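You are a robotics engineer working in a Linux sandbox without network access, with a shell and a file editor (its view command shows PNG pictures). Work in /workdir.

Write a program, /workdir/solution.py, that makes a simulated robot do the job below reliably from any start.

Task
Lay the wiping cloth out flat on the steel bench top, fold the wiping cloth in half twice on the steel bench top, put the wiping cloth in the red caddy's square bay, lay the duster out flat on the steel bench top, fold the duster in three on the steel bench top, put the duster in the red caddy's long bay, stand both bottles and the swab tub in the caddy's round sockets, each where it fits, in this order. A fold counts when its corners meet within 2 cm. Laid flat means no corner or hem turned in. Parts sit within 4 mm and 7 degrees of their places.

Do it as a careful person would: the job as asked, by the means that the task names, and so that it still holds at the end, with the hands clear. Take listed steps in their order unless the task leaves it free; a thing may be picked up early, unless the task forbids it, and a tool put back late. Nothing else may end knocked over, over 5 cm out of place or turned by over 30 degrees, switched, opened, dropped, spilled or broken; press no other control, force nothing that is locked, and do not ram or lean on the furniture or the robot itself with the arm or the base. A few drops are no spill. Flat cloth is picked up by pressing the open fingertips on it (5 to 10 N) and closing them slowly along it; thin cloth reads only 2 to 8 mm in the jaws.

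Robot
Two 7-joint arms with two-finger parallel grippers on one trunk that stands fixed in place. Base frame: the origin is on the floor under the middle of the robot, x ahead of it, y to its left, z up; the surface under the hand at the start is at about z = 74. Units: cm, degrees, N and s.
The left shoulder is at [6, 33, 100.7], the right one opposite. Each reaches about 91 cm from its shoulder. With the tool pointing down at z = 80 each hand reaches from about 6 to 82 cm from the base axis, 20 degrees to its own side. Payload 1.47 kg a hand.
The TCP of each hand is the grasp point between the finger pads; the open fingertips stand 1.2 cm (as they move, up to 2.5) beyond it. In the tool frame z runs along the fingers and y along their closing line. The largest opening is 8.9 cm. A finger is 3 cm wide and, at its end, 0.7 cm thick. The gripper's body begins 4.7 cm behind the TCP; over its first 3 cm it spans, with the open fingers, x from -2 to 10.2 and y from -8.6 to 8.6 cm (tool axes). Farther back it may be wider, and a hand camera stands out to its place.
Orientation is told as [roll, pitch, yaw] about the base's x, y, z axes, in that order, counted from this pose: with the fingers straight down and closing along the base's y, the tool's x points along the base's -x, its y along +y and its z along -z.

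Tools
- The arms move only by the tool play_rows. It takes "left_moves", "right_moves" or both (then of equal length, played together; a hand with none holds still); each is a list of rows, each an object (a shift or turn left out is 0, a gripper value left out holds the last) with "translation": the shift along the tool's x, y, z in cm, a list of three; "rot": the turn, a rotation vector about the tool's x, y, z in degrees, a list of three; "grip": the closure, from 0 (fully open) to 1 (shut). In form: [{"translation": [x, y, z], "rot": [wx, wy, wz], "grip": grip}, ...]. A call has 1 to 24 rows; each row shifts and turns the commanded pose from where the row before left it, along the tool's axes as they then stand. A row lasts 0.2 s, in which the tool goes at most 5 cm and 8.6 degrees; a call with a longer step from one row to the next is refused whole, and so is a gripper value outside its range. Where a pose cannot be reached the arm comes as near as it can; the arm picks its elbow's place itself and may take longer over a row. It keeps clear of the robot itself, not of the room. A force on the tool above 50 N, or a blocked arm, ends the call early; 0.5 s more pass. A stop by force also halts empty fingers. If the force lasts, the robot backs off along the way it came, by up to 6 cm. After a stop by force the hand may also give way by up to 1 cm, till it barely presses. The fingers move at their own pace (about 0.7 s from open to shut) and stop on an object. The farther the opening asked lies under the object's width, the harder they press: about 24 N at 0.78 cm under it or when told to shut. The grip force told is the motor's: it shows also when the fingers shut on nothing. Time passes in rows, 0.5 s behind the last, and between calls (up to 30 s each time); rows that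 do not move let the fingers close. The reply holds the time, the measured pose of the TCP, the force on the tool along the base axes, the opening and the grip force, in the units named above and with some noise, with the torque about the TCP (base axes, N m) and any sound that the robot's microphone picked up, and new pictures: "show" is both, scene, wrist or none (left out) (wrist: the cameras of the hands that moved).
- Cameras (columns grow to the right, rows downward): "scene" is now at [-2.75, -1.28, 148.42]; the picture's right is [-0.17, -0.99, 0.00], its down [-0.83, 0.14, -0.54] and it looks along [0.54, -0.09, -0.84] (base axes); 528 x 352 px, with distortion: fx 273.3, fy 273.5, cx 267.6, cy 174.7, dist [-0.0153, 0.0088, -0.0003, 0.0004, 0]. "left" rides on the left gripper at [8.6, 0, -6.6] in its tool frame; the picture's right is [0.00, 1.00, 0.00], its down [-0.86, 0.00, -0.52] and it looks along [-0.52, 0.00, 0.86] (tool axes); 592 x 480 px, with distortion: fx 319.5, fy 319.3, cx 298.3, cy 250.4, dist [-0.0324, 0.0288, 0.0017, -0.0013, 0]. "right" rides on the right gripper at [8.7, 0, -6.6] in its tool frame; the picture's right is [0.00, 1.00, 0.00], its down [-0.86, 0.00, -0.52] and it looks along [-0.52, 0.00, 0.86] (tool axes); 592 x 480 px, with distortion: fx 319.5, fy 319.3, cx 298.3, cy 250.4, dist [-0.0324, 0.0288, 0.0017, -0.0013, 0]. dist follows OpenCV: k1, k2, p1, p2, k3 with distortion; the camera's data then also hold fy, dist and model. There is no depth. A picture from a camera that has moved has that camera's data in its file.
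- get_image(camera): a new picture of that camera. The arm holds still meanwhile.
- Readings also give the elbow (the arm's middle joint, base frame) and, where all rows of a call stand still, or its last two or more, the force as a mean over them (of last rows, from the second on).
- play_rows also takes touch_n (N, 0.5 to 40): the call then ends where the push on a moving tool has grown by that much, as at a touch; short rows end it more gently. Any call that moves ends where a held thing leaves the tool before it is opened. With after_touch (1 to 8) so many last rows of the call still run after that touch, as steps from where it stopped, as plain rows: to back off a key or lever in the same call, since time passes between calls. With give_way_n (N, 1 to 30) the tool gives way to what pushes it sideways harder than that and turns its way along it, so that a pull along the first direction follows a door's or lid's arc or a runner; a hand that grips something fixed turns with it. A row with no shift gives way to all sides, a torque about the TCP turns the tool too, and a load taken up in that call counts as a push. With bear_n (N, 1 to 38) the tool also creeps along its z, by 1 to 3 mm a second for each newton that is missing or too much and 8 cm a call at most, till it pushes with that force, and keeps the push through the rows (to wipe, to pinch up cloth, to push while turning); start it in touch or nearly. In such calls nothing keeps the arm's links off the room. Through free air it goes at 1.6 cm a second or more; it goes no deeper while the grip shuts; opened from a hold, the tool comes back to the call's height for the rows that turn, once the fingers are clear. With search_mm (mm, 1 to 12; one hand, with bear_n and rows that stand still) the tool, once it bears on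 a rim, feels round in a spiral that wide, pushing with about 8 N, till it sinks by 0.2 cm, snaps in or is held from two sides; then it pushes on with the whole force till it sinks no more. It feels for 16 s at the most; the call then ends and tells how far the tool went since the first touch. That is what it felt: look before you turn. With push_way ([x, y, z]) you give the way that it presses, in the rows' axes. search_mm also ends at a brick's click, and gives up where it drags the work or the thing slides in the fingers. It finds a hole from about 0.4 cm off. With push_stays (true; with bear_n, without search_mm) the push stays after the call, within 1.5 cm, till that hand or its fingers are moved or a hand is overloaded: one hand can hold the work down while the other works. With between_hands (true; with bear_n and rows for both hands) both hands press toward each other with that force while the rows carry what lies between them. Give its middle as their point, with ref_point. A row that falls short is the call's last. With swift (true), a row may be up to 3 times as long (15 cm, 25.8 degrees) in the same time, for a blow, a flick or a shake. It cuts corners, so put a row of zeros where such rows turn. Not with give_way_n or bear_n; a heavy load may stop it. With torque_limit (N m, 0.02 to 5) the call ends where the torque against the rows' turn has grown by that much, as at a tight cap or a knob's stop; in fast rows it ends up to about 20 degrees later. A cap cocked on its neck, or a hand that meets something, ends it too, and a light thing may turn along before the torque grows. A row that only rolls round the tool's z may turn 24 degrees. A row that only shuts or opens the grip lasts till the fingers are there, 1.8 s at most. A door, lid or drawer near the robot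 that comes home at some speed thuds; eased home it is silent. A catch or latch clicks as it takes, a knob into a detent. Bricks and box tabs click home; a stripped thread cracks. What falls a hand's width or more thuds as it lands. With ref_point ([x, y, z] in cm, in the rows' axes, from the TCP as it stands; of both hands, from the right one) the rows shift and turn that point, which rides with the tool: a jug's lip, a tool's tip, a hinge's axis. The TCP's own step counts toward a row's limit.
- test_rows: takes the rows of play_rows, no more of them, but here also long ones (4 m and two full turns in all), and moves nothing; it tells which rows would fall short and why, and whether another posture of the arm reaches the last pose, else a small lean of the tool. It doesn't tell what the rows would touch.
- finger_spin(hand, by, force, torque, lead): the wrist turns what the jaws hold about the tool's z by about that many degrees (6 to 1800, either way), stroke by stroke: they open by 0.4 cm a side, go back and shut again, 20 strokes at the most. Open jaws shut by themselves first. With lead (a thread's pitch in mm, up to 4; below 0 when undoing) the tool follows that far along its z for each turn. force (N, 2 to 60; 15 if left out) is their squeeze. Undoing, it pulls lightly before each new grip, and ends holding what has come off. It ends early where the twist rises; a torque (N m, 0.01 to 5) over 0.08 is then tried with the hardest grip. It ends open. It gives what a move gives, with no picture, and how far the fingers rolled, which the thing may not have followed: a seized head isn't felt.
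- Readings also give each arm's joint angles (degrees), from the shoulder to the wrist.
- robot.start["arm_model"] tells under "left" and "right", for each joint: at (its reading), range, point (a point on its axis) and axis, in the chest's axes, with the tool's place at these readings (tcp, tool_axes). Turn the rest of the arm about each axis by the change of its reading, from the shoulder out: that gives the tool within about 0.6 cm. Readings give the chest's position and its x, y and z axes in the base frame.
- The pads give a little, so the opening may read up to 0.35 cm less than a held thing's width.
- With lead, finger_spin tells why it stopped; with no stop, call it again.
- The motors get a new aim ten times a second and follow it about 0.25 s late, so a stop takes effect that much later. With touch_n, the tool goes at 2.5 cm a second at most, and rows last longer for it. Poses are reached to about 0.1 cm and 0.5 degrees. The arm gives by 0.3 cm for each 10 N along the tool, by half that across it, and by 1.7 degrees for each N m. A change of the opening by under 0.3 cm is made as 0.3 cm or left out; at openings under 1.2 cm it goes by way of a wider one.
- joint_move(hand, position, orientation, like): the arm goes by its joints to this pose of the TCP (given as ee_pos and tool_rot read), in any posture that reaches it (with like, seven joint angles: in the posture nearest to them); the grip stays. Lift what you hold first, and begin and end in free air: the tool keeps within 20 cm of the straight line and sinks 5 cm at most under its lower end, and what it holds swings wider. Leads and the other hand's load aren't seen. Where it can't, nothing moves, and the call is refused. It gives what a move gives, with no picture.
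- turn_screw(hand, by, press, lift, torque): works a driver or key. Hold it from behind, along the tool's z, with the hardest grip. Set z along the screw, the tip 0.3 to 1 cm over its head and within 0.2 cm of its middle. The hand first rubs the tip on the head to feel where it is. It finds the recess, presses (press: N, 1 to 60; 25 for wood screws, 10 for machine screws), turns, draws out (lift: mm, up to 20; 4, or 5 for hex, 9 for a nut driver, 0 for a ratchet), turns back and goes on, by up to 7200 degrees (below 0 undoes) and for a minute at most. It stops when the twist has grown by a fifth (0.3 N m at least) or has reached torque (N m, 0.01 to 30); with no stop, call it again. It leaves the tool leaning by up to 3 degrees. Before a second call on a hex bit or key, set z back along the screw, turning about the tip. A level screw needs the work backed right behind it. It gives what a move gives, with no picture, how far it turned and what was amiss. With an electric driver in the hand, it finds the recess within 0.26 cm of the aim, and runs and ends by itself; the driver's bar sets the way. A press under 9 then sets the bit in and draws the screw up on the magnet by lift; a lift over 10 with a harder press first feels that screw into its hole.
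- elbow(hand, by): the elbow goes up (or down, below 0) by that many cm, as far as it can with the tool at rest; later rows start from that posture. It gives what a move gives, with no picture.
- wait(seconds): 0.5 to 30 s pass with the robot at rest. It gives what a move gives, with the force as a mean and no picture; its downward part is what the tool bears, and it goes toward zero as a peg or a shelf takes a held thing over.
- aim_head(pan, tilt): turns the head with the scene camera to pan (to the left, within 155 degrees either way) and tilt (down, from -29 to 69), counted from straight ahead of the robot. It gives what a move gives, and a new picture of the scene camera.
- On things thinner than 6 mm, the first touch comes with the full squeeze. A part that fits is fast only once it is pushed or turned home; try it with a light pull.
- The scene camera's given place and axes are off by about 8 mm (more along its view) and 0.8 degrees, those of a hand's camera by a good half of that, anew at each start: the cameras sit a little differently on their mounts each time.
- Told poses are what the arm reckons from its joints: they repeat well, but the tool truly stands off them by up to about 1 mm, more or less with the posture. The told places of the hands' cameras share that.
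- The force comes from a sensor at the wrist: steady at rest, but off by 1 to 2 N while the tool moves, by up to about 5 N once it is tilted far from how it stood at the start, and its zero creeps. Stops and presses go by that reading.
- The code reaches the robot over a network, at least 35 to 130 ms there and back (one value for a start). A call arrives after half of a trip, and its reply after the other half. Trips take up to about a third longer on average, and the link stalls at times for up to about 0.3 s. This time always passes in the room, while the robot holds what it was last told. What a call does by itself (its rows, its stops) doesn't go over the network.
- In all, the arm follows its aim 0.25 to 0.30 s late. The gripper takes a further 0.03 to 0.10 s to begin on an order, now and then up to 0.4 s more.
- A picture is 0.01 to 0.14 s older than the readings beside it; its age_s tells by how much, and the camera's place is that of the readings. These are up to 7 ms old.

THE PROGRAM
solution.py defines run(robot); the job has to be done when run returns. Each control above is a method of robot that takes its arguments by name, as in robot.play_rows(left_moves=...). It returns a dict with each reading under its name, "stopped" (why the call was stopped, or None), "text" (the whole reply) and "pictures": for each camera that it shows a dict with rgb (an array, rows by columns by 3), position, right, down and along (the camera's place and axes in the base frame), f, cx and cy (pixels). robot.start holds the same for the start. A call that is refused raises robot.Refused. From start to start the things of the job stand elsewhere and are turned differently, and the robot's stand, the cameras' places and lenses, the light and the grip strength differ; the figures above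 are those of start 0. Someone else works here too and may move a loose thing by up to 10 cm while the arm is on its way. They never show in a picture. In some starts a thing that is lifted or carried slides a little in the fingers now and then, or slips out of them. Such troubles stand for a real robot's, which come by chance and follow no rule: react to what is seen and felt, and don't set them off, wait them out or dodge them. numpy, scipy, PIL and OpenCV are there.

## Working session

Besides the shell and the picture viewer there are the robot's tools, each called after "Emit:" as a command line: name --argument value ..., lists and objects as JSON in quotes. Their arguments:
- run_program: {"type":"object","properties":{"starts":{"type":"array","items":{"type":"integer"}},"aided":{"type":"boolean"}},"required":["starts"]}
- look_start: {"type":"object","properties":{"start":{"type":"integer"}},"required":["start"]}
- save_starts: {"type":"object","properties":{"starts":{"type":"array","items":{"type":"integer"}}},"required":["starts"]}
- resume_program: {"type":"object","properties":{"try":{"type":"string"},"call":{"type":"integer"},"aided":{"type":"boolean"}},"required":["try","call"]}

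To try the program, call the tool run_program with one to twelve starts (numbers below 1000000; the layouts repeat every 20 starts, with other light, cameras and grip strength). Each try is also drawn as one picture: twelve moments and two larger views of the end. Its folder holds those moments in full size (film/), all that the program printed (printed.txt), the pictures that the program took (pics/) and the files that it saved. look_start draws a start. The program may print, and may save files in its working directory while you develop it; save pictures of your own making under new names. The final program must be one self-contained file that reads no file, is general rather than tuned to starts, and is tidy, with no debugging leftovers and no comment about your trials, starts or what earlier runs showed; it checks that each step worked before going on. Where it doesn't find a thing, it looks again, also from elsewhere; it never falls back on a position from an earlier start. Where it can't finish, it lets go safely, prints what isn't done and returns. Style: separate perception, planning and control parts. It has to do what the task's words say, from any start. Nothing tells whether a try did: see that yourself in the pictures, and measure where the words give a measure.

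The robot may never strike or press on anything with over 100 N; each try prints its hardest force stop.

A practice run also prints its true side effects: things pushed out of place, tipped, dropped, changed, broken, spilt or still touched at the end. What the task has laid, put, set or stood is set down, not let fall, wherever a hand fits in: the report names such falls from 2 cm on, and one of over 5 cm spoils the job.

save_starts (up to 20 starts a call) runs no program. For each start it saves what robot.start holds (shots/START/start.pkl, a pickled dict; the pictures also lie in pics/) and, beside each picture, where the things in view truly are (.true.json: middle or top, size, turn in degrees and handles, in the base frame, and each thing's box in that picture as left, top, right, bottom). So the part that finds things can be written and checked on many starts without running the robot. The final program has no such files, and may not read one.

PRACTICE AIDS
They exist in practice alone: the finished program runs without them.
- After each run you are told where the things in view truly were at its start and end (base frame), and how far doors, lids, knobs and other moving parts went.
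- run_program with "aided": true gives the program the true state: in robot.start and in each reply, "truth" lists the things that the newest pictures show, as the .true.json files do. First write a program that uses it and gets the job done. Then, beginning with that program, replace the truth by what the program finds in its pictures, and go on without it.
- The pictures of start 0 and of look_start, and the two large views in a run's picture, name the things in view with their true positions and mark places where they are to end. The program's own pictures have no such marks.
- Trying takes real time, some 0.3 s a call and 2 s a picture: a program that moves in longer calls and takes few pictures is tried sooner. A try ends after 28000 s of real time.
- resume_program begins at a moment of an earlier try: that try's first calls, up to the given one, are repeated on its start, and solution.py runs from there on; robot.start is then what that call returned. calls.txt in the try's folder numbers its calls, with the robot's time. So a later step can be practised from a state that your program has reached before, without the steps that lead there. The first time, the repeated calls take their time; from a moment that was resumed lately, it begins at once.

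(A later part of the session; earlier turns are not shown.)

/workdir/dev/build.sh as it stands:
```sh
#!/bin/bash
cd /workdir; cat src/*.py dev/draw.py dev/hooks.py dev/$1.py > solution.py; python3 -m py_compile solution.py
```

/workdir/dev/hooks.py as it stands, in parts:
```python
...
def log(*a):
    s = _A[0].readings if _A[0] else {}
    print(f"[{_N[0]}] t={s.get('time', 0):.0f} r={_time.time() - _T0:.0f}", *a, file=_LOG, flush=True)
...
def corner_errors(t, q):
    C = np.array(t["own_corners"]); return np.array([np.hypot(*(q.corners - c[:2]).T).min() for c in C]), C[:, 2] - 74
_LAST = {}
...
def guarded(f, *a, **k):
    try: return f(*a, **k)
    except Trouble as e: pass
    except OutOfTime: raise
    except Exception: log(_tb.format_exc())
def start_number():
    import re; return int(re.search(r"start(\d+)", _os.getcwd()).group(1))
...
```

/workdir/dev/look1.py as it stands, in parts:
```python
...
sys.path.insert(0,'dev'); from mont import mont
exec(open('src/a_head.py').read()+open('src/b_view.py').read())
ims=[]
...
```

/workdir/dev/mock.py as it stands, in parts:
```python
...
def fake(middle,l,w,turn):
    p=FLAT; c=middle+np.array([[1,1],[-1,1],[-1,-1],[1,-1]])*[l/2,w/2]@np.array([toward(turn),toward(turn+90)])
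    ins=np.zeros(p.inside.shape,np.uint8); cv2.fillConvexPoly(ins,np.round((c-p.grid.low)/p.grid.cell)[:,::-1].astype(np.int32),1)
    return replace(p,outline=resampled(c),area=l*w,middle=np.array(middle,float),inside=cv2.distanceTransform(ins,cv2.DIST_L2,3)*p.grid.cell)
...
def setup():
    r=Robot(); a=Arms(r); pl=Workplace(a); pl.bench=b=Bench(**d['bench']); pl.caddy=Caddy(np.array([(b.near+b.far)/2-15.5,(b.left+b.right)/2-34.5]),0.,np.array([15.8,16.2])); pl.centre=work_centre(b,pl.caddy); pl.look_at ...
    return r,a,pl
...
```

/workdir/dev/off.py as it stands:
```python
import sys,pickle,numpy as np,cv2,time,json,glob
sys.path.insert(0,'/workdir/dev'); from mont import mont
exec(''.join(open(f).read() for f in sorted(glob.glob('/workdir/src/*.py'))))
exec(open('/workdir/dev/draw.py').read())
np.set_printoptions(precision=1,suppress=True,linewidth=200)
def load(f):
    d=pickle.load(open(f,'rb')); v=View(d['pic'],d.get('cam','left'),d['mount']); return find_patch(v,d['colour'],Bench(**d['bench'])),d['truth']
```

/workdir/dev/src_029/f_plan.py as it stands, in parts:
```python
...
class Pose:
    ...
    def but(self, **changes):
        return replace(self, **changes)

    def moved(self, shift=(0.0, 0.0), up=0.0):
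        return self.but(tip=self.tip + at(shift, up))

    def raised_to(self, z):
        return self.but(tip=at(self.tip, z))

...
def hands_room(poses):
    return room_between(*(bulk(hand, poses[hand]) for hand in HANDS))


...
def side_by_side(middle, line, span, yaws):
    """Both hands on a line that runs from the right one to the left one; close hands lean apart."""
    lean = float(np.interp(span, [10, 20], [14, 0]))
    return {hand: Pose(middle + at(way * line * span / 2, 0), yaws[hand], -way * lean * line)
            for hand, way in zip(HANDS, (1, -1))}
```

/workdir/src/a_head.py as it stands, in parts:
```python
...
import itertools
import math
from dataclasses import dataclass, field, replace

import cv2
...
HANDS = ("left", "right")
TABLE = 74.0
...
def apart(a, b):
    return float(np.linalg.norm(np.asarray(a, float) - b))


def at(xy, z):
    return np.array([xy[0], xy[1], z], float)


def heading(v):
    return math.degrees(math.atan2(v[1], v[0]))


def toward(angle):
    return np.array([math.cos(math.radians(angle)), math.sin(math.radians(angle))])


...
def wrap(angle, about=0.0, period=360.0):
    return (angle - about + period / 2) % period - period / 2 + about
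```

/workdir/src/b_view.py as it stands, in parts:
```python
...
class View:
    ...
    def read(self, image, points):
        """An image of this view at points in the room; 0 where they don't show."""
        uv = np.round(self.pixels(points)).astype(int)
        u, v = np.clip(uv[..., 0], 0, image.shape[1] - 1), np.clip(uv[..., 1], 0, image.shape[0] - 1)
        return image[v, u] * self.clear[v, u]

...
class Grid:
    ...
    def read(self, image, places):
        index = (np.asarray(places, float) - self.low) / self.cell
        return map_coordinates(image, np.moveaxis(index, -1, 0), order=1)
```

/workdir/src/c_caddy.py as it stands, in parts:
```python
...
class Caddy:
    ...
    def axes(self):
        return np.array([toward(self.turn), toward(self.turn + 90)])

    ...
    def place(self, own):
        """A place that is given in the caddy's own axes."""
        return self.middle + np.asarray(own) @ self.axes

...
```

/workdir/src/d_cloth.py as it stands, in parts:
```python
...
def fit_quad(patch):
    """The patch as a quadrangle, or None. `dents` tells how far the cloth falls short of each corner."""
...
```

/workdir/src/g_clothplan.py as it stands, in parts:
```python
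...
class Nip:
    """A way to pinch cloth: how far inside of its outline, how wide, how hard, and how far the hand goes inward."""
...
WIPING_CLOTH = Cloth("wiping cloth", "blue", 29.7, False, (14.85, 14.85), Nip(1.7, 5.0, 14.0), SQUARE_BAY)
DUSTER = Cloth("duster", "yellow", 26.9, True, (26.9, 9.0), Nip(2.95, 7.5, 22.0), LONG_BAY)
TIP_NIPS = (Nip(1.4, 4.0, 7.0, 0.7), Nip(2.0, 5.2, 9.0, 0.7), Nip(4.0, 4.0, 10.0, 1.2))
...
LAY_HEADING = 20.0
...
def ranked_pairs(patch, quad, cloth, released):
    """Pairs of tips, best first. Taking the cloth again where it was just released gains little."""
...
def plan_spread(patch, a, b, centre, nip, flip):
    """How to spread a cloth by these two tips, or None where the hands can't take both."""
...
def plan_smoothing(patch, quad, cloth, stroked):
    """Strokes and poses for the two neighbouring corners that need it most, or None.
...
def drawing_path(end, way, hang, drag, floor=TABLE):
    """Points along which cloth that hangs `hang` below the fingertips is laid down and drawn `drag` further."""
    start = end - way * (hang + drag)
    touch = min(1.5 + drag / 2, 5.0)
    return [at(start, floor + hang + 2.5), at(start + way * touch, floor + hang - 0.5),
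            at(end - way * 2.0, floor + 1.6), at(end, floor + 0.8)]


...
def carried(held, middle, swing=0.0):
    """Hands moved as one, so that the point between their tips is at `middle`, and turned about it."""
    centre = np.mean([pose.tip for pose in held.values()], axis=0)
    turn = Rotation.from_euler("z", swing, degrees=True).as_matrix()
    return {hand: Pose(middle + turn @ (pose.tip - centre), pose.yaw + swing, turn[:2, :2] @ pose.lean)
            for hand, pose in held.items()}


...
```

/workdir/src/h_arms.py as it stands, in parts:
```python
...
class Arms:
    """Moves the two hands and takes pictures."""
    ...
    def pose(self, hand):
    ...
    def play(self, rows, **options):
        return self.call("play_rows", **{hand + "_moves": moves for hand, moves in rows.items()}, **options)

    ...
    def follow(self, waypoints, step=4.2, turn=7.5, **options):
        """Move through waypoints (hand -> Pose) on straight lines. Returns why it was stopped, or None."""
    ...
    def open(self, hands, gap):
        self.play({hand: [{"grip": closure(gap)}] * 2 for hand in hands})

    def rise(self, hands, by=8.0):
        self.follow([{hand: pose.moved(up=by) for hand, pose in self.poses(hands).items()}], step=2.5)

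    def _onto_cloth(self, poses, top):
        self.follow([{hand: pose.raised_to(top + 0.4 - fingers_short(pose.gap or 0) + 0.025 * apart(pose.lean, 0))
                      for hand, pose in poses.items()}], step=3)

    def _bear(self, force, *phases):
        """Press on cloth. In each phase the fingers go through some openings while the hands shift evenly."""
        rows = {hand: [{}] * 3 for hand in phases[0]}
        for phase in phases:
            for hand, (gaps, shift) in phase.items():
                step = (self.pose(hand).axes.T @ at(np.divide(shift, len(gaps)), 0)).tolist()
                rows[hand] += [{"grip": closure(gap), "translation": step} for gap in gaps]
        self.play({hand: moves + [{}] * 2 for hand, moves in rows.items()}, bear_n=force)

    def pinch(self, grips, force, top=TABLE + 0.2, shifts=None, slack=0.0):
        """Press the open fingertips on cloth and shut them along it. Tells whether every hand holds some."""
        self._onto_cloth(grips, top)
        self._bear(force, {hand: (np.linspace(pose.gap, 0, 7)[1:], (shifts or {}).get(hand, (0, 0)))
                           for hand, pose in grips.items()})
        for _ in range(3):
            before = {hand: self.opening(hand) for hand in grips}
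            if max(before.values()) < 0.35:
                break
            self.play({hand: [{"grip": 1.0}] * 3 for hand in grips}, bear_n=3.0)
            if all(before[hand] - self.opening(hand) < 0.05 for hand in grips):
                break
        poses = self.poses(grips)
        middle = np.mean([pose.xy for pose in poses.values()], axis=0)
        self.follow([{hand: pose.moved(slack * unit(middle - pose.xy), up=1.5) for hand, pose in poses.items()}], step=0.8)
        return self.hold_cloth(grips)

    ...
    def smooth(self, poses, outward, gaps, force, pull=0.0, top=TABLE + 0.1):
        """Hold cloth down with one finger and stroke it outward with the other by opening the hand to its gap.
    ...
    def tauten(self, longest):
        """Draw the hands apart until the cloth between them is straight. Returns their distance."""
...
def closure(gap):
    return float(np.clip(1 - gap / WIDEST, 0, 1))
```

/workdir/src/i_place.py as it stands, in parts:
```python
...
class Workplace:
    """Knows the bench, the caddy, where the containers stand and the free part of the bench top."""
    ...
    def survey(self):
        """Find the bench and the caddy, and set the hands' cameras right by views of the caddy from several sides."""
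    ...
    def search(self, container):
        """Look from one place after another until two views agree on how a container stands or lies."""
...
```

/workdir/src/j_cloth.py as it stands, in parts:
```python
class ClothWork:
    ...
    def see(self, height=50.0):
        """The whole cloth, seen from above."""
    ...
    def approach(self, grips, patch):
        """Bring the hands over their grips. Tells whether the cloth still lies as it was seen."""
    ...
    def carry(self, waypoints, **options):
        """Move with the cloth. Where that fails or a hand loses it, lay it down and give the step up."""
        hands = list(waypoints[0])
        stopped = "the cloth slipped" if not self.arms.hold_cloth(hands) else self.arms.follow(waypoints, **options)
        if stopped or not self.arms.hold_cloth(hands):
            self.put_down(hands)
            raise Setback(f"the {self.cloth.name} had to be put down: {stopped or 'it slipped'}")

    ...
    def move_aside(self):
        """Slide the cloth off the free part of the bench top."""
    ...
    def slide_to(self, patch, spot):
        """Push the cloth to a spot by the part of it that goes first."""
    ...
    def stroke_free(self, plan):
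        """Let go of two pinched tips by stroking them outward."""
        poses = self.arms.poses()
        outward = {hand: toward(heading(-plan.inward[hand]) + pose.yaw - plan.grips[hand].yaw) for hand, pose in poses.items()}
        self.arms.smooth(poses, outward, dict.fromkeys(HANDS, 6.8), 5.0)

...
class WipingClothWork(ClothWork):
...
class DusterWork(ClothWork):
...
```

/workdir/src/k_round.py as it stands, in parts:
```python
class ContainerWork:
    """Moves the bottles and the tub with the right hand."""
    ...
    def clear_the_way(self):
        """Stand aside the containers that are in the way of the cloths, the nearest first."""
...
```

```bash
cd /workdir && cat dev/mock.py dev/brief.py dev/pick.py; ls runs | tail -30; cat runs/030_start44/log.txt | cut -c1-170 | head -70
```

```text
"""Kinematic mock: catches Python errors in control paths."""
exec(open('/workdir/dev/off.py').read())
class Robot:
    class Refused(Exception): pass
    def __init__(s):
        s.p={'left':np.array([45,10.5,101.]),'right':np.array([28.6,-50,108.])}; s.R={h:Rotation.from_euler('z',180,degrees=True).as_matrix()@np.diag([-1.,1,-1]) for h in HANDS}; s.w={h:8.9 for h in HANDS}; s.t=0; s.min=0.4; s.floor=74.2; s.start=s.rep(); s.n=0
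    def rep(s,stopped=None):
        d=dict(time=s.t,stopped=stopped,text='',pictures={c:PIC for c in ('left','right','scene')})
        for h in HANDS:
            d[h+'_ee_pos']=s.p[h].tolist(); d[h+'_tool_rot']=Rotation.from_matrix(s.R[h]@np.diag([-1.,1,-1])).as_euler('xyz',degrees=True).tolist()
            d[h+'_grip_width']=s.w[h]; d[h+'_wrist_force']=[0,0,0]; d[h+'_finger_force']=0; d[h+'_joint angles']=[0]*7; d[h+'_elbow']=(SHOULDERS[h]+[0,0,30]).tolist()
        return d
    def play_rows(s,left_moves=None,right_moves=None,**o):
        json.dumps([left_moves,right_moves,o])
        if left_moves and right_moves: assert len(left_moves)==len(right_moves)
        for h,m in (('left',left_moves),('right',right_moves)):
            if m: assert 1<=len(m)<=24,len(m)
            for r in m or []:
                tr,ro=np.array(r.get('translation',[0,0,0.])),np.array(r.get('rot',[0,0,0.])); assert np.linalg.norm(tr)<=5 and np.linalg.norm(ro)<=8.6,(tr,ro)
                s.p[h]=s.p[h]+s.R[h]@tr; s.R[h]=s.R[h]@Rotation.from_rotvec(ro,degrees=True).as_matrix()
                if 'grip' in r: s.w[h]=max(8.9*(1-r['grip']),s.min)
        s.t+=.5+.2*len(left_moves or right_moves); return s.rep()
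    def joint_move(s,hand,position,orientation,like):
        json.dumps([position,orientation,like]); s.p[hand]=np.array(position); s.R[hand]=Rotation.from_euler('xyz',orientation,degrees=True).as_matrix()@np.diag([-1.,1,-1]); s.t+=2; return s.rep()
    def get_image(s,camera): return s.rep()
PIC=pickle.load(open('/workdir/runs/029_start26/dbg/c0056.pk','rb'))['pic']
def fake(middle,l,w,turn):
    p=FLAT; c=middle+np.array([[1,1],[-1,1],[-1,-1],[1,-1]])*[l/2,w/2]@np.array([toward(turn),toward(turn+90)])
    ins=np.zeros(p.inside.shape,np.uint8); cv2.fillConvexPoly(ins,np.round((c-p.grid.low)/p.grid.cell)[:,::-1].astype(np.int32),1)
    return replace(p,outline=resampled(c),area=l*w,middle=np.array(middle,float),inside=cv2.distanceTransform(ins,cv2.DIST_L2,3)*p.grid.cell)
FLAT,_=load('/workdir/runs/029_start32/dbg/0204.pkl'); d=pickle.load(open('/workdir/runs/029_start32/dbg/0204.pkl','rb'))
lies_as_seen=lambda *a:True
caddy_has_moved=lambda *a:False
shows_cloth=lambda *a:False
def setup():
    r=Robot(); a=Arms(r); pl=Workplace(a); pl.bench=b=Bench(**d['bench']); pl.caddy=Caddy(np.array([(b.near+b.far)/2-15.5,(b.left+b.right)/2-34.5]),0.,np.array([15.8,16.2])); pl.centre=work_centre(b,pl.caddy); pl.look_at_caddy=lambda:None
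    return r,a,pl
if __name__=='__main__':
    r,a,pl=setup(); c=pl.centre; print(c,pl.caddy.middle)
    L=lambda s,n:load(f'/workdir/runs/029_start{s}/dbg/{n:04d}.pkl')[0]
    def script(w,seq):
        it=iter(seq); w.see=lambda *k:next(it); return w
    w=script(WipingClothWork(a,pl,WIPING_CLOTH),[fake(pl.caddy.place((-6,12)),20,14,0),fake(c,29.7,29.7,20),fake(c,29.7,14.9,20),fake(c,14.9,14.9,20),fake(pl.caddy.place((-3,6.5)),14.9,14.9,0),fake(pl.caddy.place(SQUARE_BAY.middle),14.9,14.9,0)]); w.put_away(); print('blue',r.t)
    w=script(DusterWork(a,pl,DUSTER),[L(32,98),L(32,124),L(32,145),L(26,269),L(26,269),L(26,269)]+[L(32,124)]*5+[fake(c,26.9,26.9,20),fake(c,26.9,9,20),fake(pl.caddy.place(LONG_BAY.middle),26.9,9,0)]); w.put_away(); print('duster',r.t)
    script(w,[L(32,98),fake(c+[0,45],12,12,0)]).move_aside()
    w.put_down(HANDS); a.empty_hands()
    cw=ContainerWork(a,pl); pl.containers={k:pl.caddy.middle+[28,16*i-10] for i,k in enumerate(CONTAINERS)}; pl.containers[CONTAINERS[2]]=c+[15,-10]
    find_standing=lambda v,k,b,near=None:Sighting(np.array(near[:2]) if near is not None else pl.caddy.middle+[28,0])
    cw.holds=lambda k:True; find_socket=lambda v,k,near,w:near
    cw.clear_the_way(); print(pl.containers.values())
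    for k in CONTAINERS: cw.seat(k)
    print('seated',r.t)
    import collections; st=collections.Counter()
    for k in CONTAINERS:
      for dx,dy in ((26,0),(35,-8),(26,20),(44,5),(10,28)):
        for ang in range(0,360,30):
            ly=Sighting(pl.caddy.middle+[dx,dy]-5*toward(ang),toward(ang))
            try:
                g,e=plan_righting(k,ly,pl.free_spots(),np.vstack([cw.obstacles(k),pl.caddy.surface()])); kind='slant' if abs(apart(g.lean,0)-SLANT)<.01 else 'turn'
                if kind=='turn':
                    way=toward(ang+e.yaw-g.yaw); g2,_=plan_righting(k,Sighting(e.tcp[:2]-way*.85*k.grip_height,way),pl.free_spots(),np.vstack([cw.obstacles(k),pl.caddy.surface()])); kind+='+slant' if abs(apart(g2.lean,0)-SLANT)<.01 else '+turn'
            except Trouble: kind='none'
            st[(dx,dy,kind)]+=1
    print(sorted(st.items())); cw.stand_up(k,ly); print(cw.set_down(k,holding(k,at(c,70),180,0)))
import sys,re,glob
run=sys.argv[1]; only=sys.argv[2].split(',') if len(sys.argv)>2 else None
for d in sorted(glob.glob(f'/workdir/runs/{run}_start*'),key=lambda d:int(d.split('start')[-1])):
    s=d.split('start')[-1]
    if only and s not in only: continue
    out=[]
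    for l in open(d+'/log.txt'):
        m=re.match(r'\[(\d+)\] t=(\d+) r=(\d+) (.*)',l)
        if not m: continue
        n,t,r,x=m.groups(); x=re.sub(r'\s+',' ',x).replace('[ ','[').strip()
        if x.startswith('SEE'):
            a=re.search(r'area (\S+)',x).group(1); sd=re.search(r'sides \[(.*?)\] dents \[(.*?)\]',x)
            out.append(f"{x[4]}{n}:{a[1:]}"+(f"(s{min(map(float,sd.group(1).split())):.0f} d{max(map(float,sd.group(2).split())):.1f})" if sd and float(a)>.75 else ''))
        elif x.startswith('> smooth'): out.append('iron')
        elif x.startswith('> spread'): out.append('FLIP' if 'flip' in x else 'SPR')
        elif x.startswith('pinched'): out.append('<'+','.join(v.strip()[1:] if v.strip().startswith('0.') else v.strip() for v in re.search(r'\[(.*)\]',x).group(1).split(','))+'>')
        elif x.startswith(('taut','joint_move')): pass
        elif x.startswith('FLAT'): out.append('\n   '+re.sub(r'array|[()]','',x)+f' t={t}')
        elif x.startswith('JUDGE'): out.append('\n   '+re.sub(r' z \[.*','',x))
        elif x.startswith('felt'): out.append('felt'+x.split()[1])
        elif x.startswith('> '): out.append(x[2:])
        elif x.startswith('END'): out.append(f'END t={t} r={r}')
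        elif x.startswith('follow:'): pass
        else: out.append('{'+x[:110]+'}')
    print('==',s,' '.join(out))
import sys; exec(open('/workdir/dev/off.py').read())
# pick.py run cols size half s:n ...
run,cols,size,half=sys.argv[1],int(sys.argv[2]),int(sys.argv[3]),float(sys.argv[4]); ims=[]
for a in sys.argv[5:]:
  s,ns=a.split(':')
  for n in ns.split(','):
    d=pickle.load(open(f'/workdir/runs/{run}_start{s}/dbg/{int(n):04d}.pkl','rb')); v=View(d['pic'],d.get('cam','left'),d['mount']); t=d['truth']
    p=find_patch(v,d['colour'],Bench(**d['bench'])); m=p.box()[0]; g=Grid(m-half,m+half,2*half/size)
    im=v.from_above([v.rgb],g,74.5)[0][::-1,::-1,::-1][:size,:size]; ch=0 if d['colour']=='blue' else 2
    med=np.median(v.from_above([v.rgb],p.grid,74.5)[0][...,2-ch][p.inside>1]); im=np.clip((im[...,ch:ch+1]/med-1)*300+im/med*170,0,255).astype(np.uint8).copy()
    for i,c in enumerate(t.get('own_corners',[])):
        px=tuple(int(x) for x in (size-1-(np.array(c[:2])-g.low)/g.cell)[::-1]); cv2.circle(im,px,3,(0,0,255),1); cv2.putText(im,str(i),(px[0]+3,px[1]-3),0,.35,(0,0,255),1)
    cv2.putText(im,f'{s}:{n}',(2,14),0,.5,(0,255,0),1); ims.append(im)
mont(ims,'/workdir/pics/m.png',cols,size,size)
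027_start4
027_start6
027_start7
027_start8
028_start11
028_start17
029_start20
029_start21
029_start22
029_start23
029_start25
029_start26
029_start28
029_start29
029_start32
029_start35
029_start37
029_start38
030_start40
030_start41
030_start42
030_start43
030_start44
030_start45
030_start46
030_start47
030_start48
030_start49
030_start50
030_start51
[21] t=31 r=39 joint_move left [ 42.2   1.2   0.   94.1   0.   70.9 140.2] [ -3.7   1.4  48.3  98.7  14.5  66.4 130.5] 2.6s out 1.2
[26] t=36 r=46 SEE yellow area 0.19 open 0.21 top 80.5  
[26] t=36 r=46 > slide_to
[36] t=53 r=85 SEE yellow area 0.21 open 0.23 top 78.5  
[39] t=56 r=89 SEE blue area 0.33 open 0.34 top 78.9  
[42] t=63 r=96 > spread 1.4 
[45] t=68 r=111 pinched (7.0,) [0.23, 0.23]
[49] t=79 r=155 taut 21.7 0.23 0.23
[59] t=103 r=219 SEE blue area 0.94 open 0.96 top 76.1 sides [29.7 29.6 28.5 27.8] dents [1.4 0.1 0.8 0.9] wav 0.3 skew 0.3 short [0.5 0.5 1.9 1.2]
[59] t=103 r=219 > smooth 2.7 3.4
[71] t=128 r=250 SEE blue area 0.96 open 0.97 top 75.3 sides [29.6 28.9 28.7 29.2] dents [0.1 0.5 0.1 0.5] wav 0.2 skew 0.1 short [0.5 0.6 1.6 0.3]
[71] t=128 r=250 FLAT blue (0.97, array([0.5, 0.6, 1.6, 0.3]), array([0.1, 0.1, 0.1, 0.1]))
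[78] t=146 r=315 pinched (7.0,) [0.23, 0.23]
[89] t=167 r=380 SEE blue area 0.51 open 0.51 top 75.4 sides [30.  15.2 29.4 15.3] dents [0.3 0.2 0.  0. ] wav 0.1 skew 0.0 
[89] t=167 r=380 JUDGE 0.54 pairs [ 1.2  0.8 29.4 29.3 30.2 28.5] z [0.3 0.1 0.1 0.2]
[97] t=188 r=455 pinched (13.0,) [0.23, 0.32]
[100] t=195 r=486    ! stopped in row 3 (left hand): the held thing left the tool; the commanded pose is now the measured one
[100] t=195 r=486    follow: stopped in row 3 (left hand): the held thing left the tool;  goal {'left': (array([42.8,  6. , 81.6]), 293), 'right': (array([46.4, -2.6, 81.
[105] t=203 r=497 SEE blue area 0.49 open 0.5 top 75.5 sides [29.1 15.1 28.6 14.8] dents [0.2 0.3 0.  0.1] wav 0.4 skew 0.2 
[113] t=224 r=587 pinched (17.0,) [0.44, 0.37]
[124] t=244 r=706 SEE blue area 0.26 open 0.27 top 75.7 sides [15.1 15.1 15.4 15.2] dents [0.1 0.3 0.2 0.3] wav 0.1 skew 0.6 
[124] t=244 r=706 JUDGE 0.72 pairs [1.1 0.4 1.2 1.5 1.2 1.2] z [0.1 0.2 0.4 0.4]
[125] t=244 r=707 > lay_in_bay
[133] t=259 r=755 pinched (14.0,) [0.53]
[144] t=281 r=837 SEE blue area 0.26 open 0.26 top 77.9 sides [14.9 15.1 15.2 15.7] dents [0.2 0.2 0.9 0.7] wav 0.8 skew 0.9 
[144] t=281 r=837 JUDGE 1.01 pairs [2.5 1.8 5.  3.4 5.4 2.9] z [0.5 1.7 1.1 0.9]
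[144] t=281 r=837 IN BAY [-0.7 -0.7]
[146] t=283 r=841 SEE yellow area 0.21 open 0.23 top 78.5  
[146] t=283 r=841 > slide_to
[156] t=303 r=888 SEE yellow area 0.28 open 0.3 top 78.2  
[159] t=309 r=895 > spread 1.4 
[162] t=315 r=917 pinched (7.0,) [0.28, 0.28]
[167] t=329 r=965 taut 27.8 0.28 0.28
[177] t=352 r=1025 SEE yellow area 0.45 open 0.48 top 77.2  
[181] t=360 r=1035 > spread 1.4 flip
[186] t=368 r=1060 pinched (7.0,) [0.23, 0.16]
[190] t=376 r=1079 taut 23.1 0.23 0.16
[201] t=402 r=1109 SEE yellow area 0.89 open 0.91 top 76.1 sides [26.3 23.6 25.7 26.1] dents [0.  0.  0.  1.7] wav 0.4 skew 0.5 short [0.4 1.8 0.8 0.5]
[201] t=402 r=1109 > smooth 3.1 10.9
[208] t=417 r=1123    ! stopped in row 3 (right hand): the held thing left the tool; the commanded pose is now the measured one
[208] t=417 r=1123    follow: stopped in row 3 (right hand): the held thing left the tool; goal {'left': (array([50.8, 19.1, 79.6]), 152), 'right': (array([56.3, -2.3, 79
[214] t=428 r=1129 SEE yellow area 0.95 open 0.97 top 75.5 sides [25.7 26.1 27.1 25.7] dents [0.  0.  0.3 0.6] wav 0.2 skew 1.5 short [0.5 0.6 0.5 0.3]
[214] t=428 r=1129 > smooth 0.4 0.4
[225] t=452 r=1148 SEE yellow area 0.94 open 0.97 top 75.5 sides [26.1 25.9 26.5 26. ] dents [0.  0.  0.2 0.6] wav 0.2 skew 1.6 short [0.3 0.5 0.2 0.3]
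[225] t=452 r=1148 FLAT yellow (0.97, array([0.3, 0.5, 0.2, 0.3]), array([0.2, 1.5, 0.6, 0.7]))
[232] t=471 r=1183 pinched (7.0,) [0.23, 0.23]
[241] t=489 r=1220 SEE yellow area 0.36 open 0.38 top 76.9 sides [26.4 10.7 26.8  9. ] dents [0.  0.2 0.3 0.2] wav 0.3 skew 0.4 
[241] t=489 r=1220 JUDGE 2.02 len 25.8 26.0 across [11.   7.7] along [0.6 0.9] z [0.4 2.5 0.7 0.3]
[242] t=489 r=1221 > lay_in_bay
[249] t=505 r=1254 pinched (22.0,) [0.92]
[260] t=532 r=1335 SEE yellow area 0.31 open 0.32 top 77.3 sides [22.5 11.  24.2  8. ] dents [0.1 0.  0.2 0.4] wav 0.5 skew 0.8 
[260] t=532 r=1335 JUDGE 3.49 len 22.8 22.6 across [9.8 7.1] along [0.3 0.2] z [0.9 2.8 1.1 0.5]
[260] t=532 r=1335 RAISE Setback the corners of the duster don't meet
[262] t=534 r=1337 SEE yellow area 0.31 open 0.32 top 77.3 sides [22.5 11.  24.1  8. ] dents [0.1 0.  0.3 0.4] wav 0.5 skew 0.7 
[262] t=534 r=1337 > fetch
[265] t=544 r=1349 felt 1.34 over the lowest 4.53
[269] t=562 r=1409 pinched (9.0,) [0.21]
[270] t=565 r=1419 > put_down
[278] t=582 r=1459 joint_move right [ 33.4   0.    0.  119.6   0.   60.4  33.3] [-18.6  -0.3  51.9 124.5   0.1  55.5  33.2] 2.5s out 0.1
[280] t=584 r=1463 SEE yellow area 0.39 open 0.4 top 76.8  
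[284] t=592 r=1470 > spread 1.4 
[287] t=598 r=1491 pinched (7.0,) [0.21, 0.28]
[291] t=608 r=1525 taut 21.6 0.21 0.28
[300] t=630 r=1578 SEE yellow area 0.94 open 0.96 top 75.6 sides [26.2 25.8 26.4 26.6] dents [1.  0.5 0.3 1.6] wav 0.4 skew 1.0 short [0.2 2.4 0.9 1.3]
[300] t=630 r=1578 > smooth 2.5 1.1
[313] t=658 r=1612 SEE yellow area 0.95 open 0.97 top 75.6 sides [26.9 25.8 25.9 26.6] dents [1.2 0.3 0.5 0.2] wav 0.3 skew 0.8 short [0.2 2.  0.6 1.3]
[313] t=658 r=1612 > smooth 0.3 0.6
[318] t=668 r=1628    ! stopped in row 3 (right hand): the held thing left the tool; the commanded pose is now the measured one
[318] t=668 r=1628    follow: stopped in row 3 (right hand): the held thing left the tool; goal {'left': (array([58.3, -4. , 79.6]), 244), 'right': (array([ 37. , -11. , 
[321] t=672 r=1632 SEE yellow area 0.95 open 0.97 top 74.9 sides [26.6 25.5 26.5 26. ] dents [1.1 0.3 0.  0.2] wav 0.2 skew 0.8 short [0.4 1.9 0.4 0.3]
```

```bash
cd /workdir && python3 dev/brief.py 030 | cut -c1-420 | grep "^==" ; python3 dev/pick.py 030 2 640 22 44:59,71,300,321
```

```text
== 40 y26:.23 slide_to y36:.37 b39:.32 SPR <.24,.2> b59:.97(s29 d1.0) iron b71:.97(s29 d0.4) 
== 41 y26:.20 slide_to y36:.21 b39:.35 SPR <.25,.25> b59:.97(s29 d2.0) iron b71:.96(s28 d1.8) iron b83:.95(s28 d1.7) {Traceback (most recent call last):} END t=168 r=359
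== 42 y27:.22 slide_to y37:.27 b40:.36 slide_to b50:.46 SPR <.29,.68> b71:.95(s28 d1.6) iron b84:.96(s29 d2.1) iron b92:.96(s29 d0.6) 
== 43 {searched deg Sighting(foot=array([70.6, -11.7]), way=None) {'name': 'degreaser bottle', 'centre': [70.7, -11.7} transfer deg felt1.09 y44:.20 slide_to y54:.21 b57:.34 SPR <.24,.2> b77:.97(s29 d1.6) iron b89:.98(s29 d1.0) iron b101:.97(s29 d1.0) iron b111:.97(s28 d0.9) 
== 44 y26:.19 slide_to y36:.21 b39:.33 SPR <.23,.23> b59:.94(s28 d1.4) iron b71:.96(s29 d0.5) 
== 45 transfer deg felt1.21 y40:.20 slide_to y50:.25 b53:.34 SPR <.2,.31> b75:.42 SPR <.36,.2> b96:.45 SPR <.31,.39> b118:.48 SPR <.17,.31> b140:.48 shake_loose <.25> put_down b157:.51 SPR <.25,.2> b176:.91(s27 d2.1) iron {! stopped in row 3 (right hand): the held thing left the tool; the commanded pose is now the measured one} b189:.97(s29 d2.0) iron b197:.96(s28 d1.7) {Traceback (most recent call last):} END t=406 
== 46 transfer swa felt1.25 y42:.20 slide_to y52:.27 b55:.34 SPR <.24,.24> b75:.96(s29 d2.0) iron b87:.98(s29 d0.8) 
== 47 y26:.22 slide_to y36:.28 b39:.36 SPR <.25,.25> b59:.96(s29 d2.1) iron b71:.98(s29 d1.6) iron b83:.97(s29 d1.5) {Traceback (most recent call last):} END t=162 r=320
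== 48 y26:.20 slide_to y36:.26 b39:.31 SPR <.26,.19> b59:.93(s28 d2.3) iron b72:.95(s28 d2.1) iron b84:.94(s28 d2.0) {Traceback (most recent call last):} END t=166 r=361
== 49 transfer deg felt1.12 y40:.25 slide_to y50:.42 b53:.36 SPR <.25,.21> b74:.96(s28 d1.4) iron b86:.97(s29 d1.0) iron b94:.98(s29 d0.9) 
== 50 transfer deg felt1.10 y39:.19 slide_to y49:.20 b52:.31 SPR <.28,.2> b72:.96(s29 d2.1) iron b84:.97(s29 d2.0) iron b96:.97(s29 d1.9) {Traceback (most recent call last):} END t=194 r=415
== 51 transfer deg felt1.11 y39:.23 slide_to y49:.32 b52:.35 SPR <.24,.24> b72:.96(s29 d1.5) iron b84:.98(s29 d0.9) iron b96:.98(s29 d0.9) iron b104:.99(s29 d0.9) 
```

View /workdir/pics/m.png

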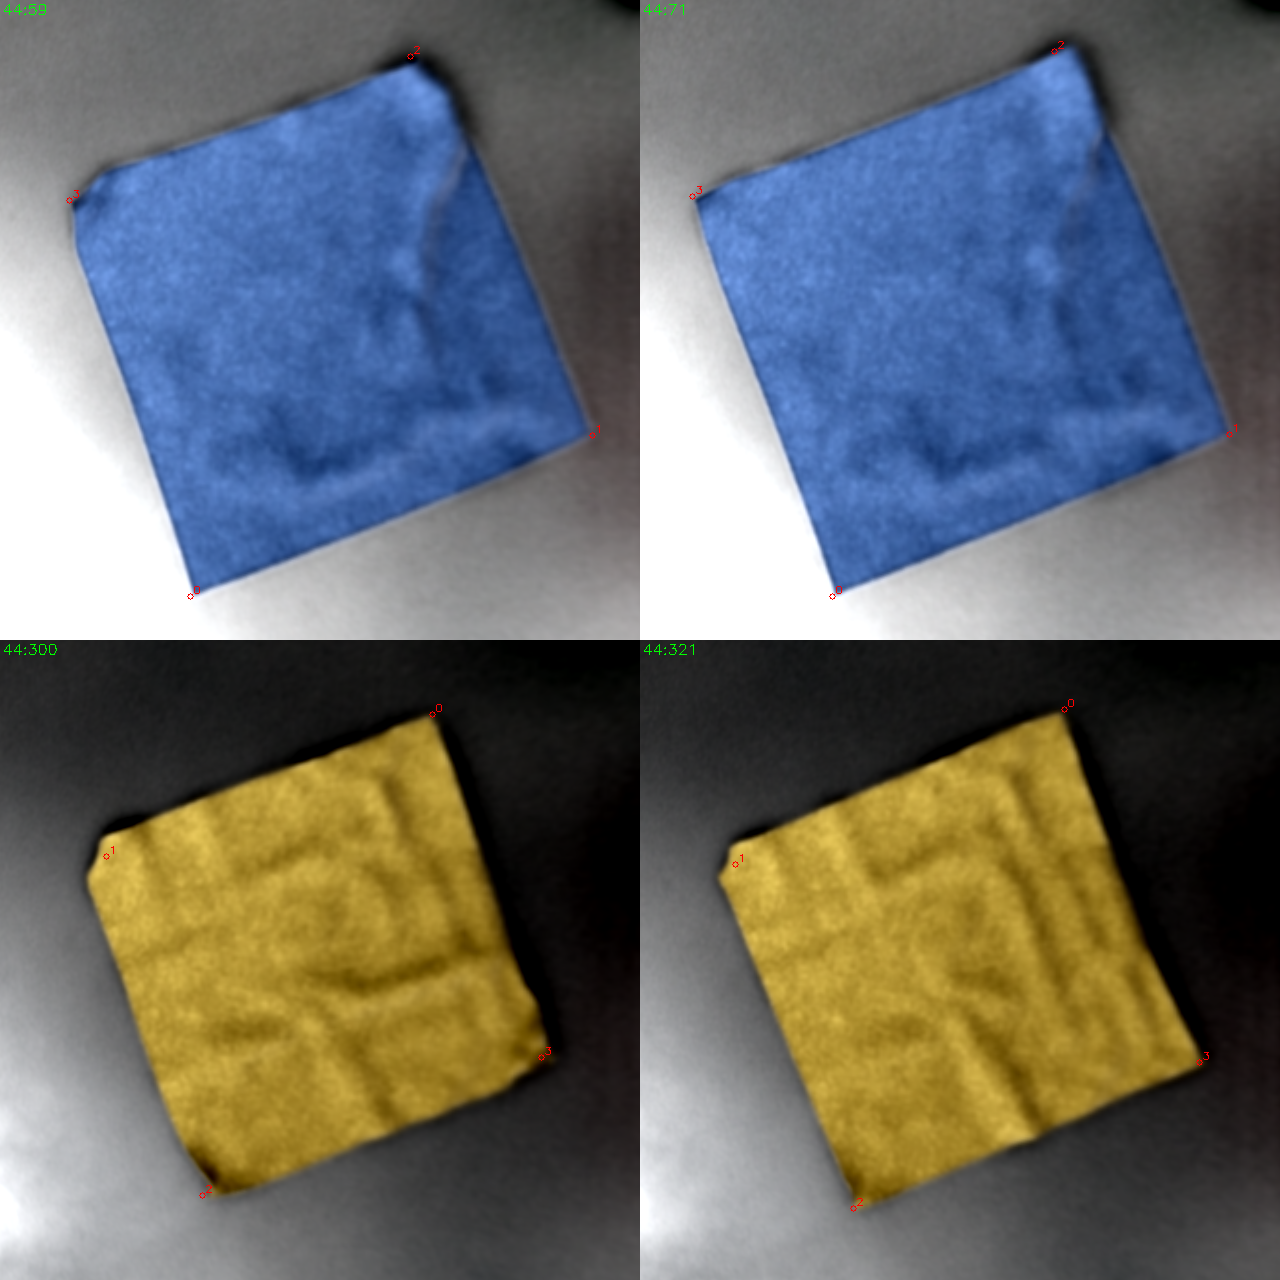

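```bash
cd /workdir && python3 - <<'E'
import re
p='src/h_arms.py'; s=open(p).read()
old=s[s.index('    def _bear(self'):s.index('    def pinch(self')]
new='''    def _bear(self, force, *phases):
        """Press on cloth. In each phase the fingers go through some openings while the hands shift evenly.

        The robot stops when cloth leaves the opening fingers; the remaining rows are then played on."""
        rows = {hand: [{}] * 3 for hand in phases[0]}
        for phase in phases:
            for hand, (gaps, shift) in phase.items():
                step = (self.pose(hand).axes.T @ at(np.divide(shift, len(gaps)), 0)).tolist()
                rows[hand] += [{"grip": closure(gap), "translation": step} for gap in gaps]
        for _ in range(3):
            stopped = self.play({hand: moves + [{}] * 2 for hand, moves in rows.items()}, bear_n=force)["stopped"]
            row = re.search(r"row (\\d+).*left the tool", stopped or "")
            if not row:
                break
            rows = {hand: moves[int(row[1]) - 1:] for hand, moves in rows.items()}

'''
s=s.replace(old,new); open(p,'w').write(s)
p='src/a_head.py'; s=open(p).read(); s=s.replace('import math\n','import math\nimport re\n'); open(p,'w').write(s)
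E
cat > dev/n4.py <<'E'
REAL_LIMIT[0] = 1000
def spread(self, plan, variant):
    arms, centre, side = self.arms, self.place.centre, self.cloth.side
    if not arms.pinch(plan.grips, plan.nip.force, slack=0.8, shifts={hand: inward * plan.nip.shift for hand, inward in plan.inward.items()}):
        self.stroke_free(plan); self.released = []; log("MISS"); return False
    self.misses, self.whereabouts = 0, centre
    held, line = arms.poses(), toward(LAY_HEADING + 90)
    swing = wrap(heading(line) - heading(held["left"].xy - held["right"].xy))
    span = max(apart(held["left"].xy, held["right"].xy) - 0.8, 10.5)
    yaws = {hand: pose.yaw + swing for hand, pose in held.items()}
    self.carry([{hand: pose.moved(up=14) for hand, pose in held.items()}, carried(held, at(centre, TABLE + 19), swing / 2), side_by_side(at(centre, TABLE + 20), line, span, yaws)], step=2.6)
    span = arms.tauten(math.sqrt(2) * side - 2)
    for share in (1.0, 0.6, 0.3, 0.0):
        yaws = {hand: pose.yaw + swing + share * (plan.turns[hand] - swing) for hand, pose in held.items()}
        if hands_room(side_by_side(at(centre, TABLE), line, span, yaws)) > 1.5: break
    hang = side - 1.5 if span < side - 1 else 0.75 * side
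    points = drawing_path(centre + plan.way * (hang / 2 - 1.5), plan.way, hang, 6.5)
    if variant in ("deep", "back"): points[2][2] = TABLE + 3.2; points[3][2] = TABLE + 2.6
    path = [side_by_side(point, line, span, yaws) for point in points]
    if variant == "fliplean":
        for k in (1, 2, 3): path[k] = {h: p.but(lean=p.lean - plan.way * (10 if k == 1 else 30)) for h, p in path[k].items()}
    self.carry([side_by_side(at(centre, TABLE + hang), line, span, yaws), *path[:1] * 4], step=3)
    self.carry(path[1:], step=2.2)
    poses = arms.poses(); self.released = [pose.xy for pose in poses.values()]
    outward = {hand: toward(heading(-plan.inward[hand]) + pose.yaw - plan.grips[hand].yaw) for hand, pose in poses.items()}
    if variant == "flip":
        arms.open(HANDS, 3.0)
        arms.follow([{hand: pose.moved(plan.way * 4.5, up=-0.2) for hand, pose in arms.poses().items()}], step=1.0)
    elif variant == "fliplean":
        arms.follow([{h: p.moved(up=0.6).but(gap=1.5) for h, p in poses.items()}] * 3 + [{h: p.moved(plan.way * 1.0, up=-0.1).but(gap=3.0, lean=p.lean + plan.way * 30) for h, p in poses.items()},
                     {h: p.moved(plan.way * 4.5, up=-0.2).but(gap=3.0, lean=p.lean + plan.way * 30) for h, p in poses.items()}], step=1.0)
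    elif variant == "inward":
        arms._onto_cloth(poses, TABLE + 0.1)
        arms._bear(5.0, {h: (np.linspace(0, 4.0, 7)[1:], -2.0 * outward[h]) for h in HANDS}, {h: ([4.0] * 3, -2.0 * outward[h]) for h in HANDS}, {h: ([4.0] * 6, 6.3 * outward[h]) for h in HANDS})
    else:
        arms.follow([{h: p.moved(-2.4 * outward[h]).raised_to(TABLE + 0.45) for h, p in poses.items()}], step=0.8)
        arms._bear(5.0, {h: (np.linspace(0, 5.5, 9)[1:], 0.0 * outward[h]) for h in HANDS}, {h: ([5.5] * 6, 5.5 * outward[h]) for h in HANDS})
    arms.rise(HANDS)
    return True
def shorts(patch):
    q = fit_quad(patch); t = _LAST["t"]
    return corner_errors(t, q)[0] if q is not None and t and t.get("lies_open", 0) > .8 else np.full(4, 9.9)
def main(robot):
    n = start_number() % 12
    arms = Arms(robot); _A[0] = arms; place = Workplace(arms); place.survey()
    ContainerWork(arms, place).clear_the_way()
    w, other = WipingClothWork(arms, place, WIPING_CLOTH), DusterWork(arms, place, DUSTER)
    if n % 2: w, other = other, w
    other.move_aside()
    order = ["inward", "deep", "back"]; k = n // 2; flips = n // 2
    patch = w.see()
    for attempt in range(12):
        quad = fit_quad(patch); before = shorts(patch); C = np.array(_LAST["t"]["own_corners"])[:, :2] if _LAST["t"] else np.zeros((4, 2))
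        pairs = ranked_pairs(patch, quad, w.cloth, w.released)
        astray = apart(patch.middle, place.centre) > 10
        if astray and patch.area < 0.28 * w.cloth.side ** 2: w.slide_to(patch, place.centre); patch = w.see(); continue
        flip = 1.4 < before.max() < 9
        variant = ("flip", "fliplean")[flips % 2] if flip else order[k % 3]
        nip = Nip(3.3, 4.4, 7.0, 0.0) if variant == "deep" else TIP_NIPS[0]
        plan = next(filter(None, (plan_spread(patch, a, b, place.centre, nip, flip) for _, a, b in pairs)), None)
        if plan is None: w.slide_to(patch, place.centre + [1, 0]); patch = w.see(); continue
        idx = [int(np.hypot(*(C - plan.grips[h].xy).T).argmin()) for h in HANDS]; dist = [apart(C[i], plan.grips[h].xy) for i, h in zip(idx, HANDS)]
        if not w.approach(plan.grips, patch): patch = w.see(); continue
        log("> spread", variant)
        ok = guarded(spread, w, plan, variant)
        if flip: flips += 1
        else: k += 1
        patch = w.see(); after = shorts(patch); hist = [after]; ns = [_LAST["n"]]; stroked = []
        for r in range(2 if flip else 1):
            quad = fit_quad(patch)
            if quad is None or patch.area < 0.75 * w.cloth.side ** 2 or hist[-1].max() < 0.8: break
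            sm = plan_smoothing(patch, quad, w.cloth, stroked)
            if not sm: break
            stroked += w.smooth(patch, *sm); patch = w.see(); hist.append(shorts(patch)); ns.append(_LAST["n"])
        log("PASS", w.cloth.colour, variant, "ok" if ok else "lost", "held", idx, np.array(dist), "before", before, "after", *hist, ns)
E
bash dev/build.sh n4 && cat > dev/mock4.py <<'E'
exec(open('/workdir/dev/mock.py').read().split("if __name__")[0])
REAL_LIMIT=[0]; log=print
exec(open('/workdir/dev/n4.py').read())
r,a,pl=setup(); w=DusterWork(a,pl,DUSTER); p=fake(pl.centre,26.9,26.9,20); q=fit_quad(p)
for v in ("inward","deep","back","flip","fliplean"):
    plan=next(filter(None,(plan_spread(p,x,y,pl.centre,TIP_NIPS[0],'flip' in v) for _,x,y in ranked_pairs(p,q,DUSTER,[])))); w.approach(plan.grips,p); print(v,spread(w,plan,v),r.t)
E
python3 dev/mock4.py
```

```text
inward True 37.599999999999994
deep True 70.6
back True 103.59999999999998
flip True 134.99999999999997
fliplean True 171.7
```

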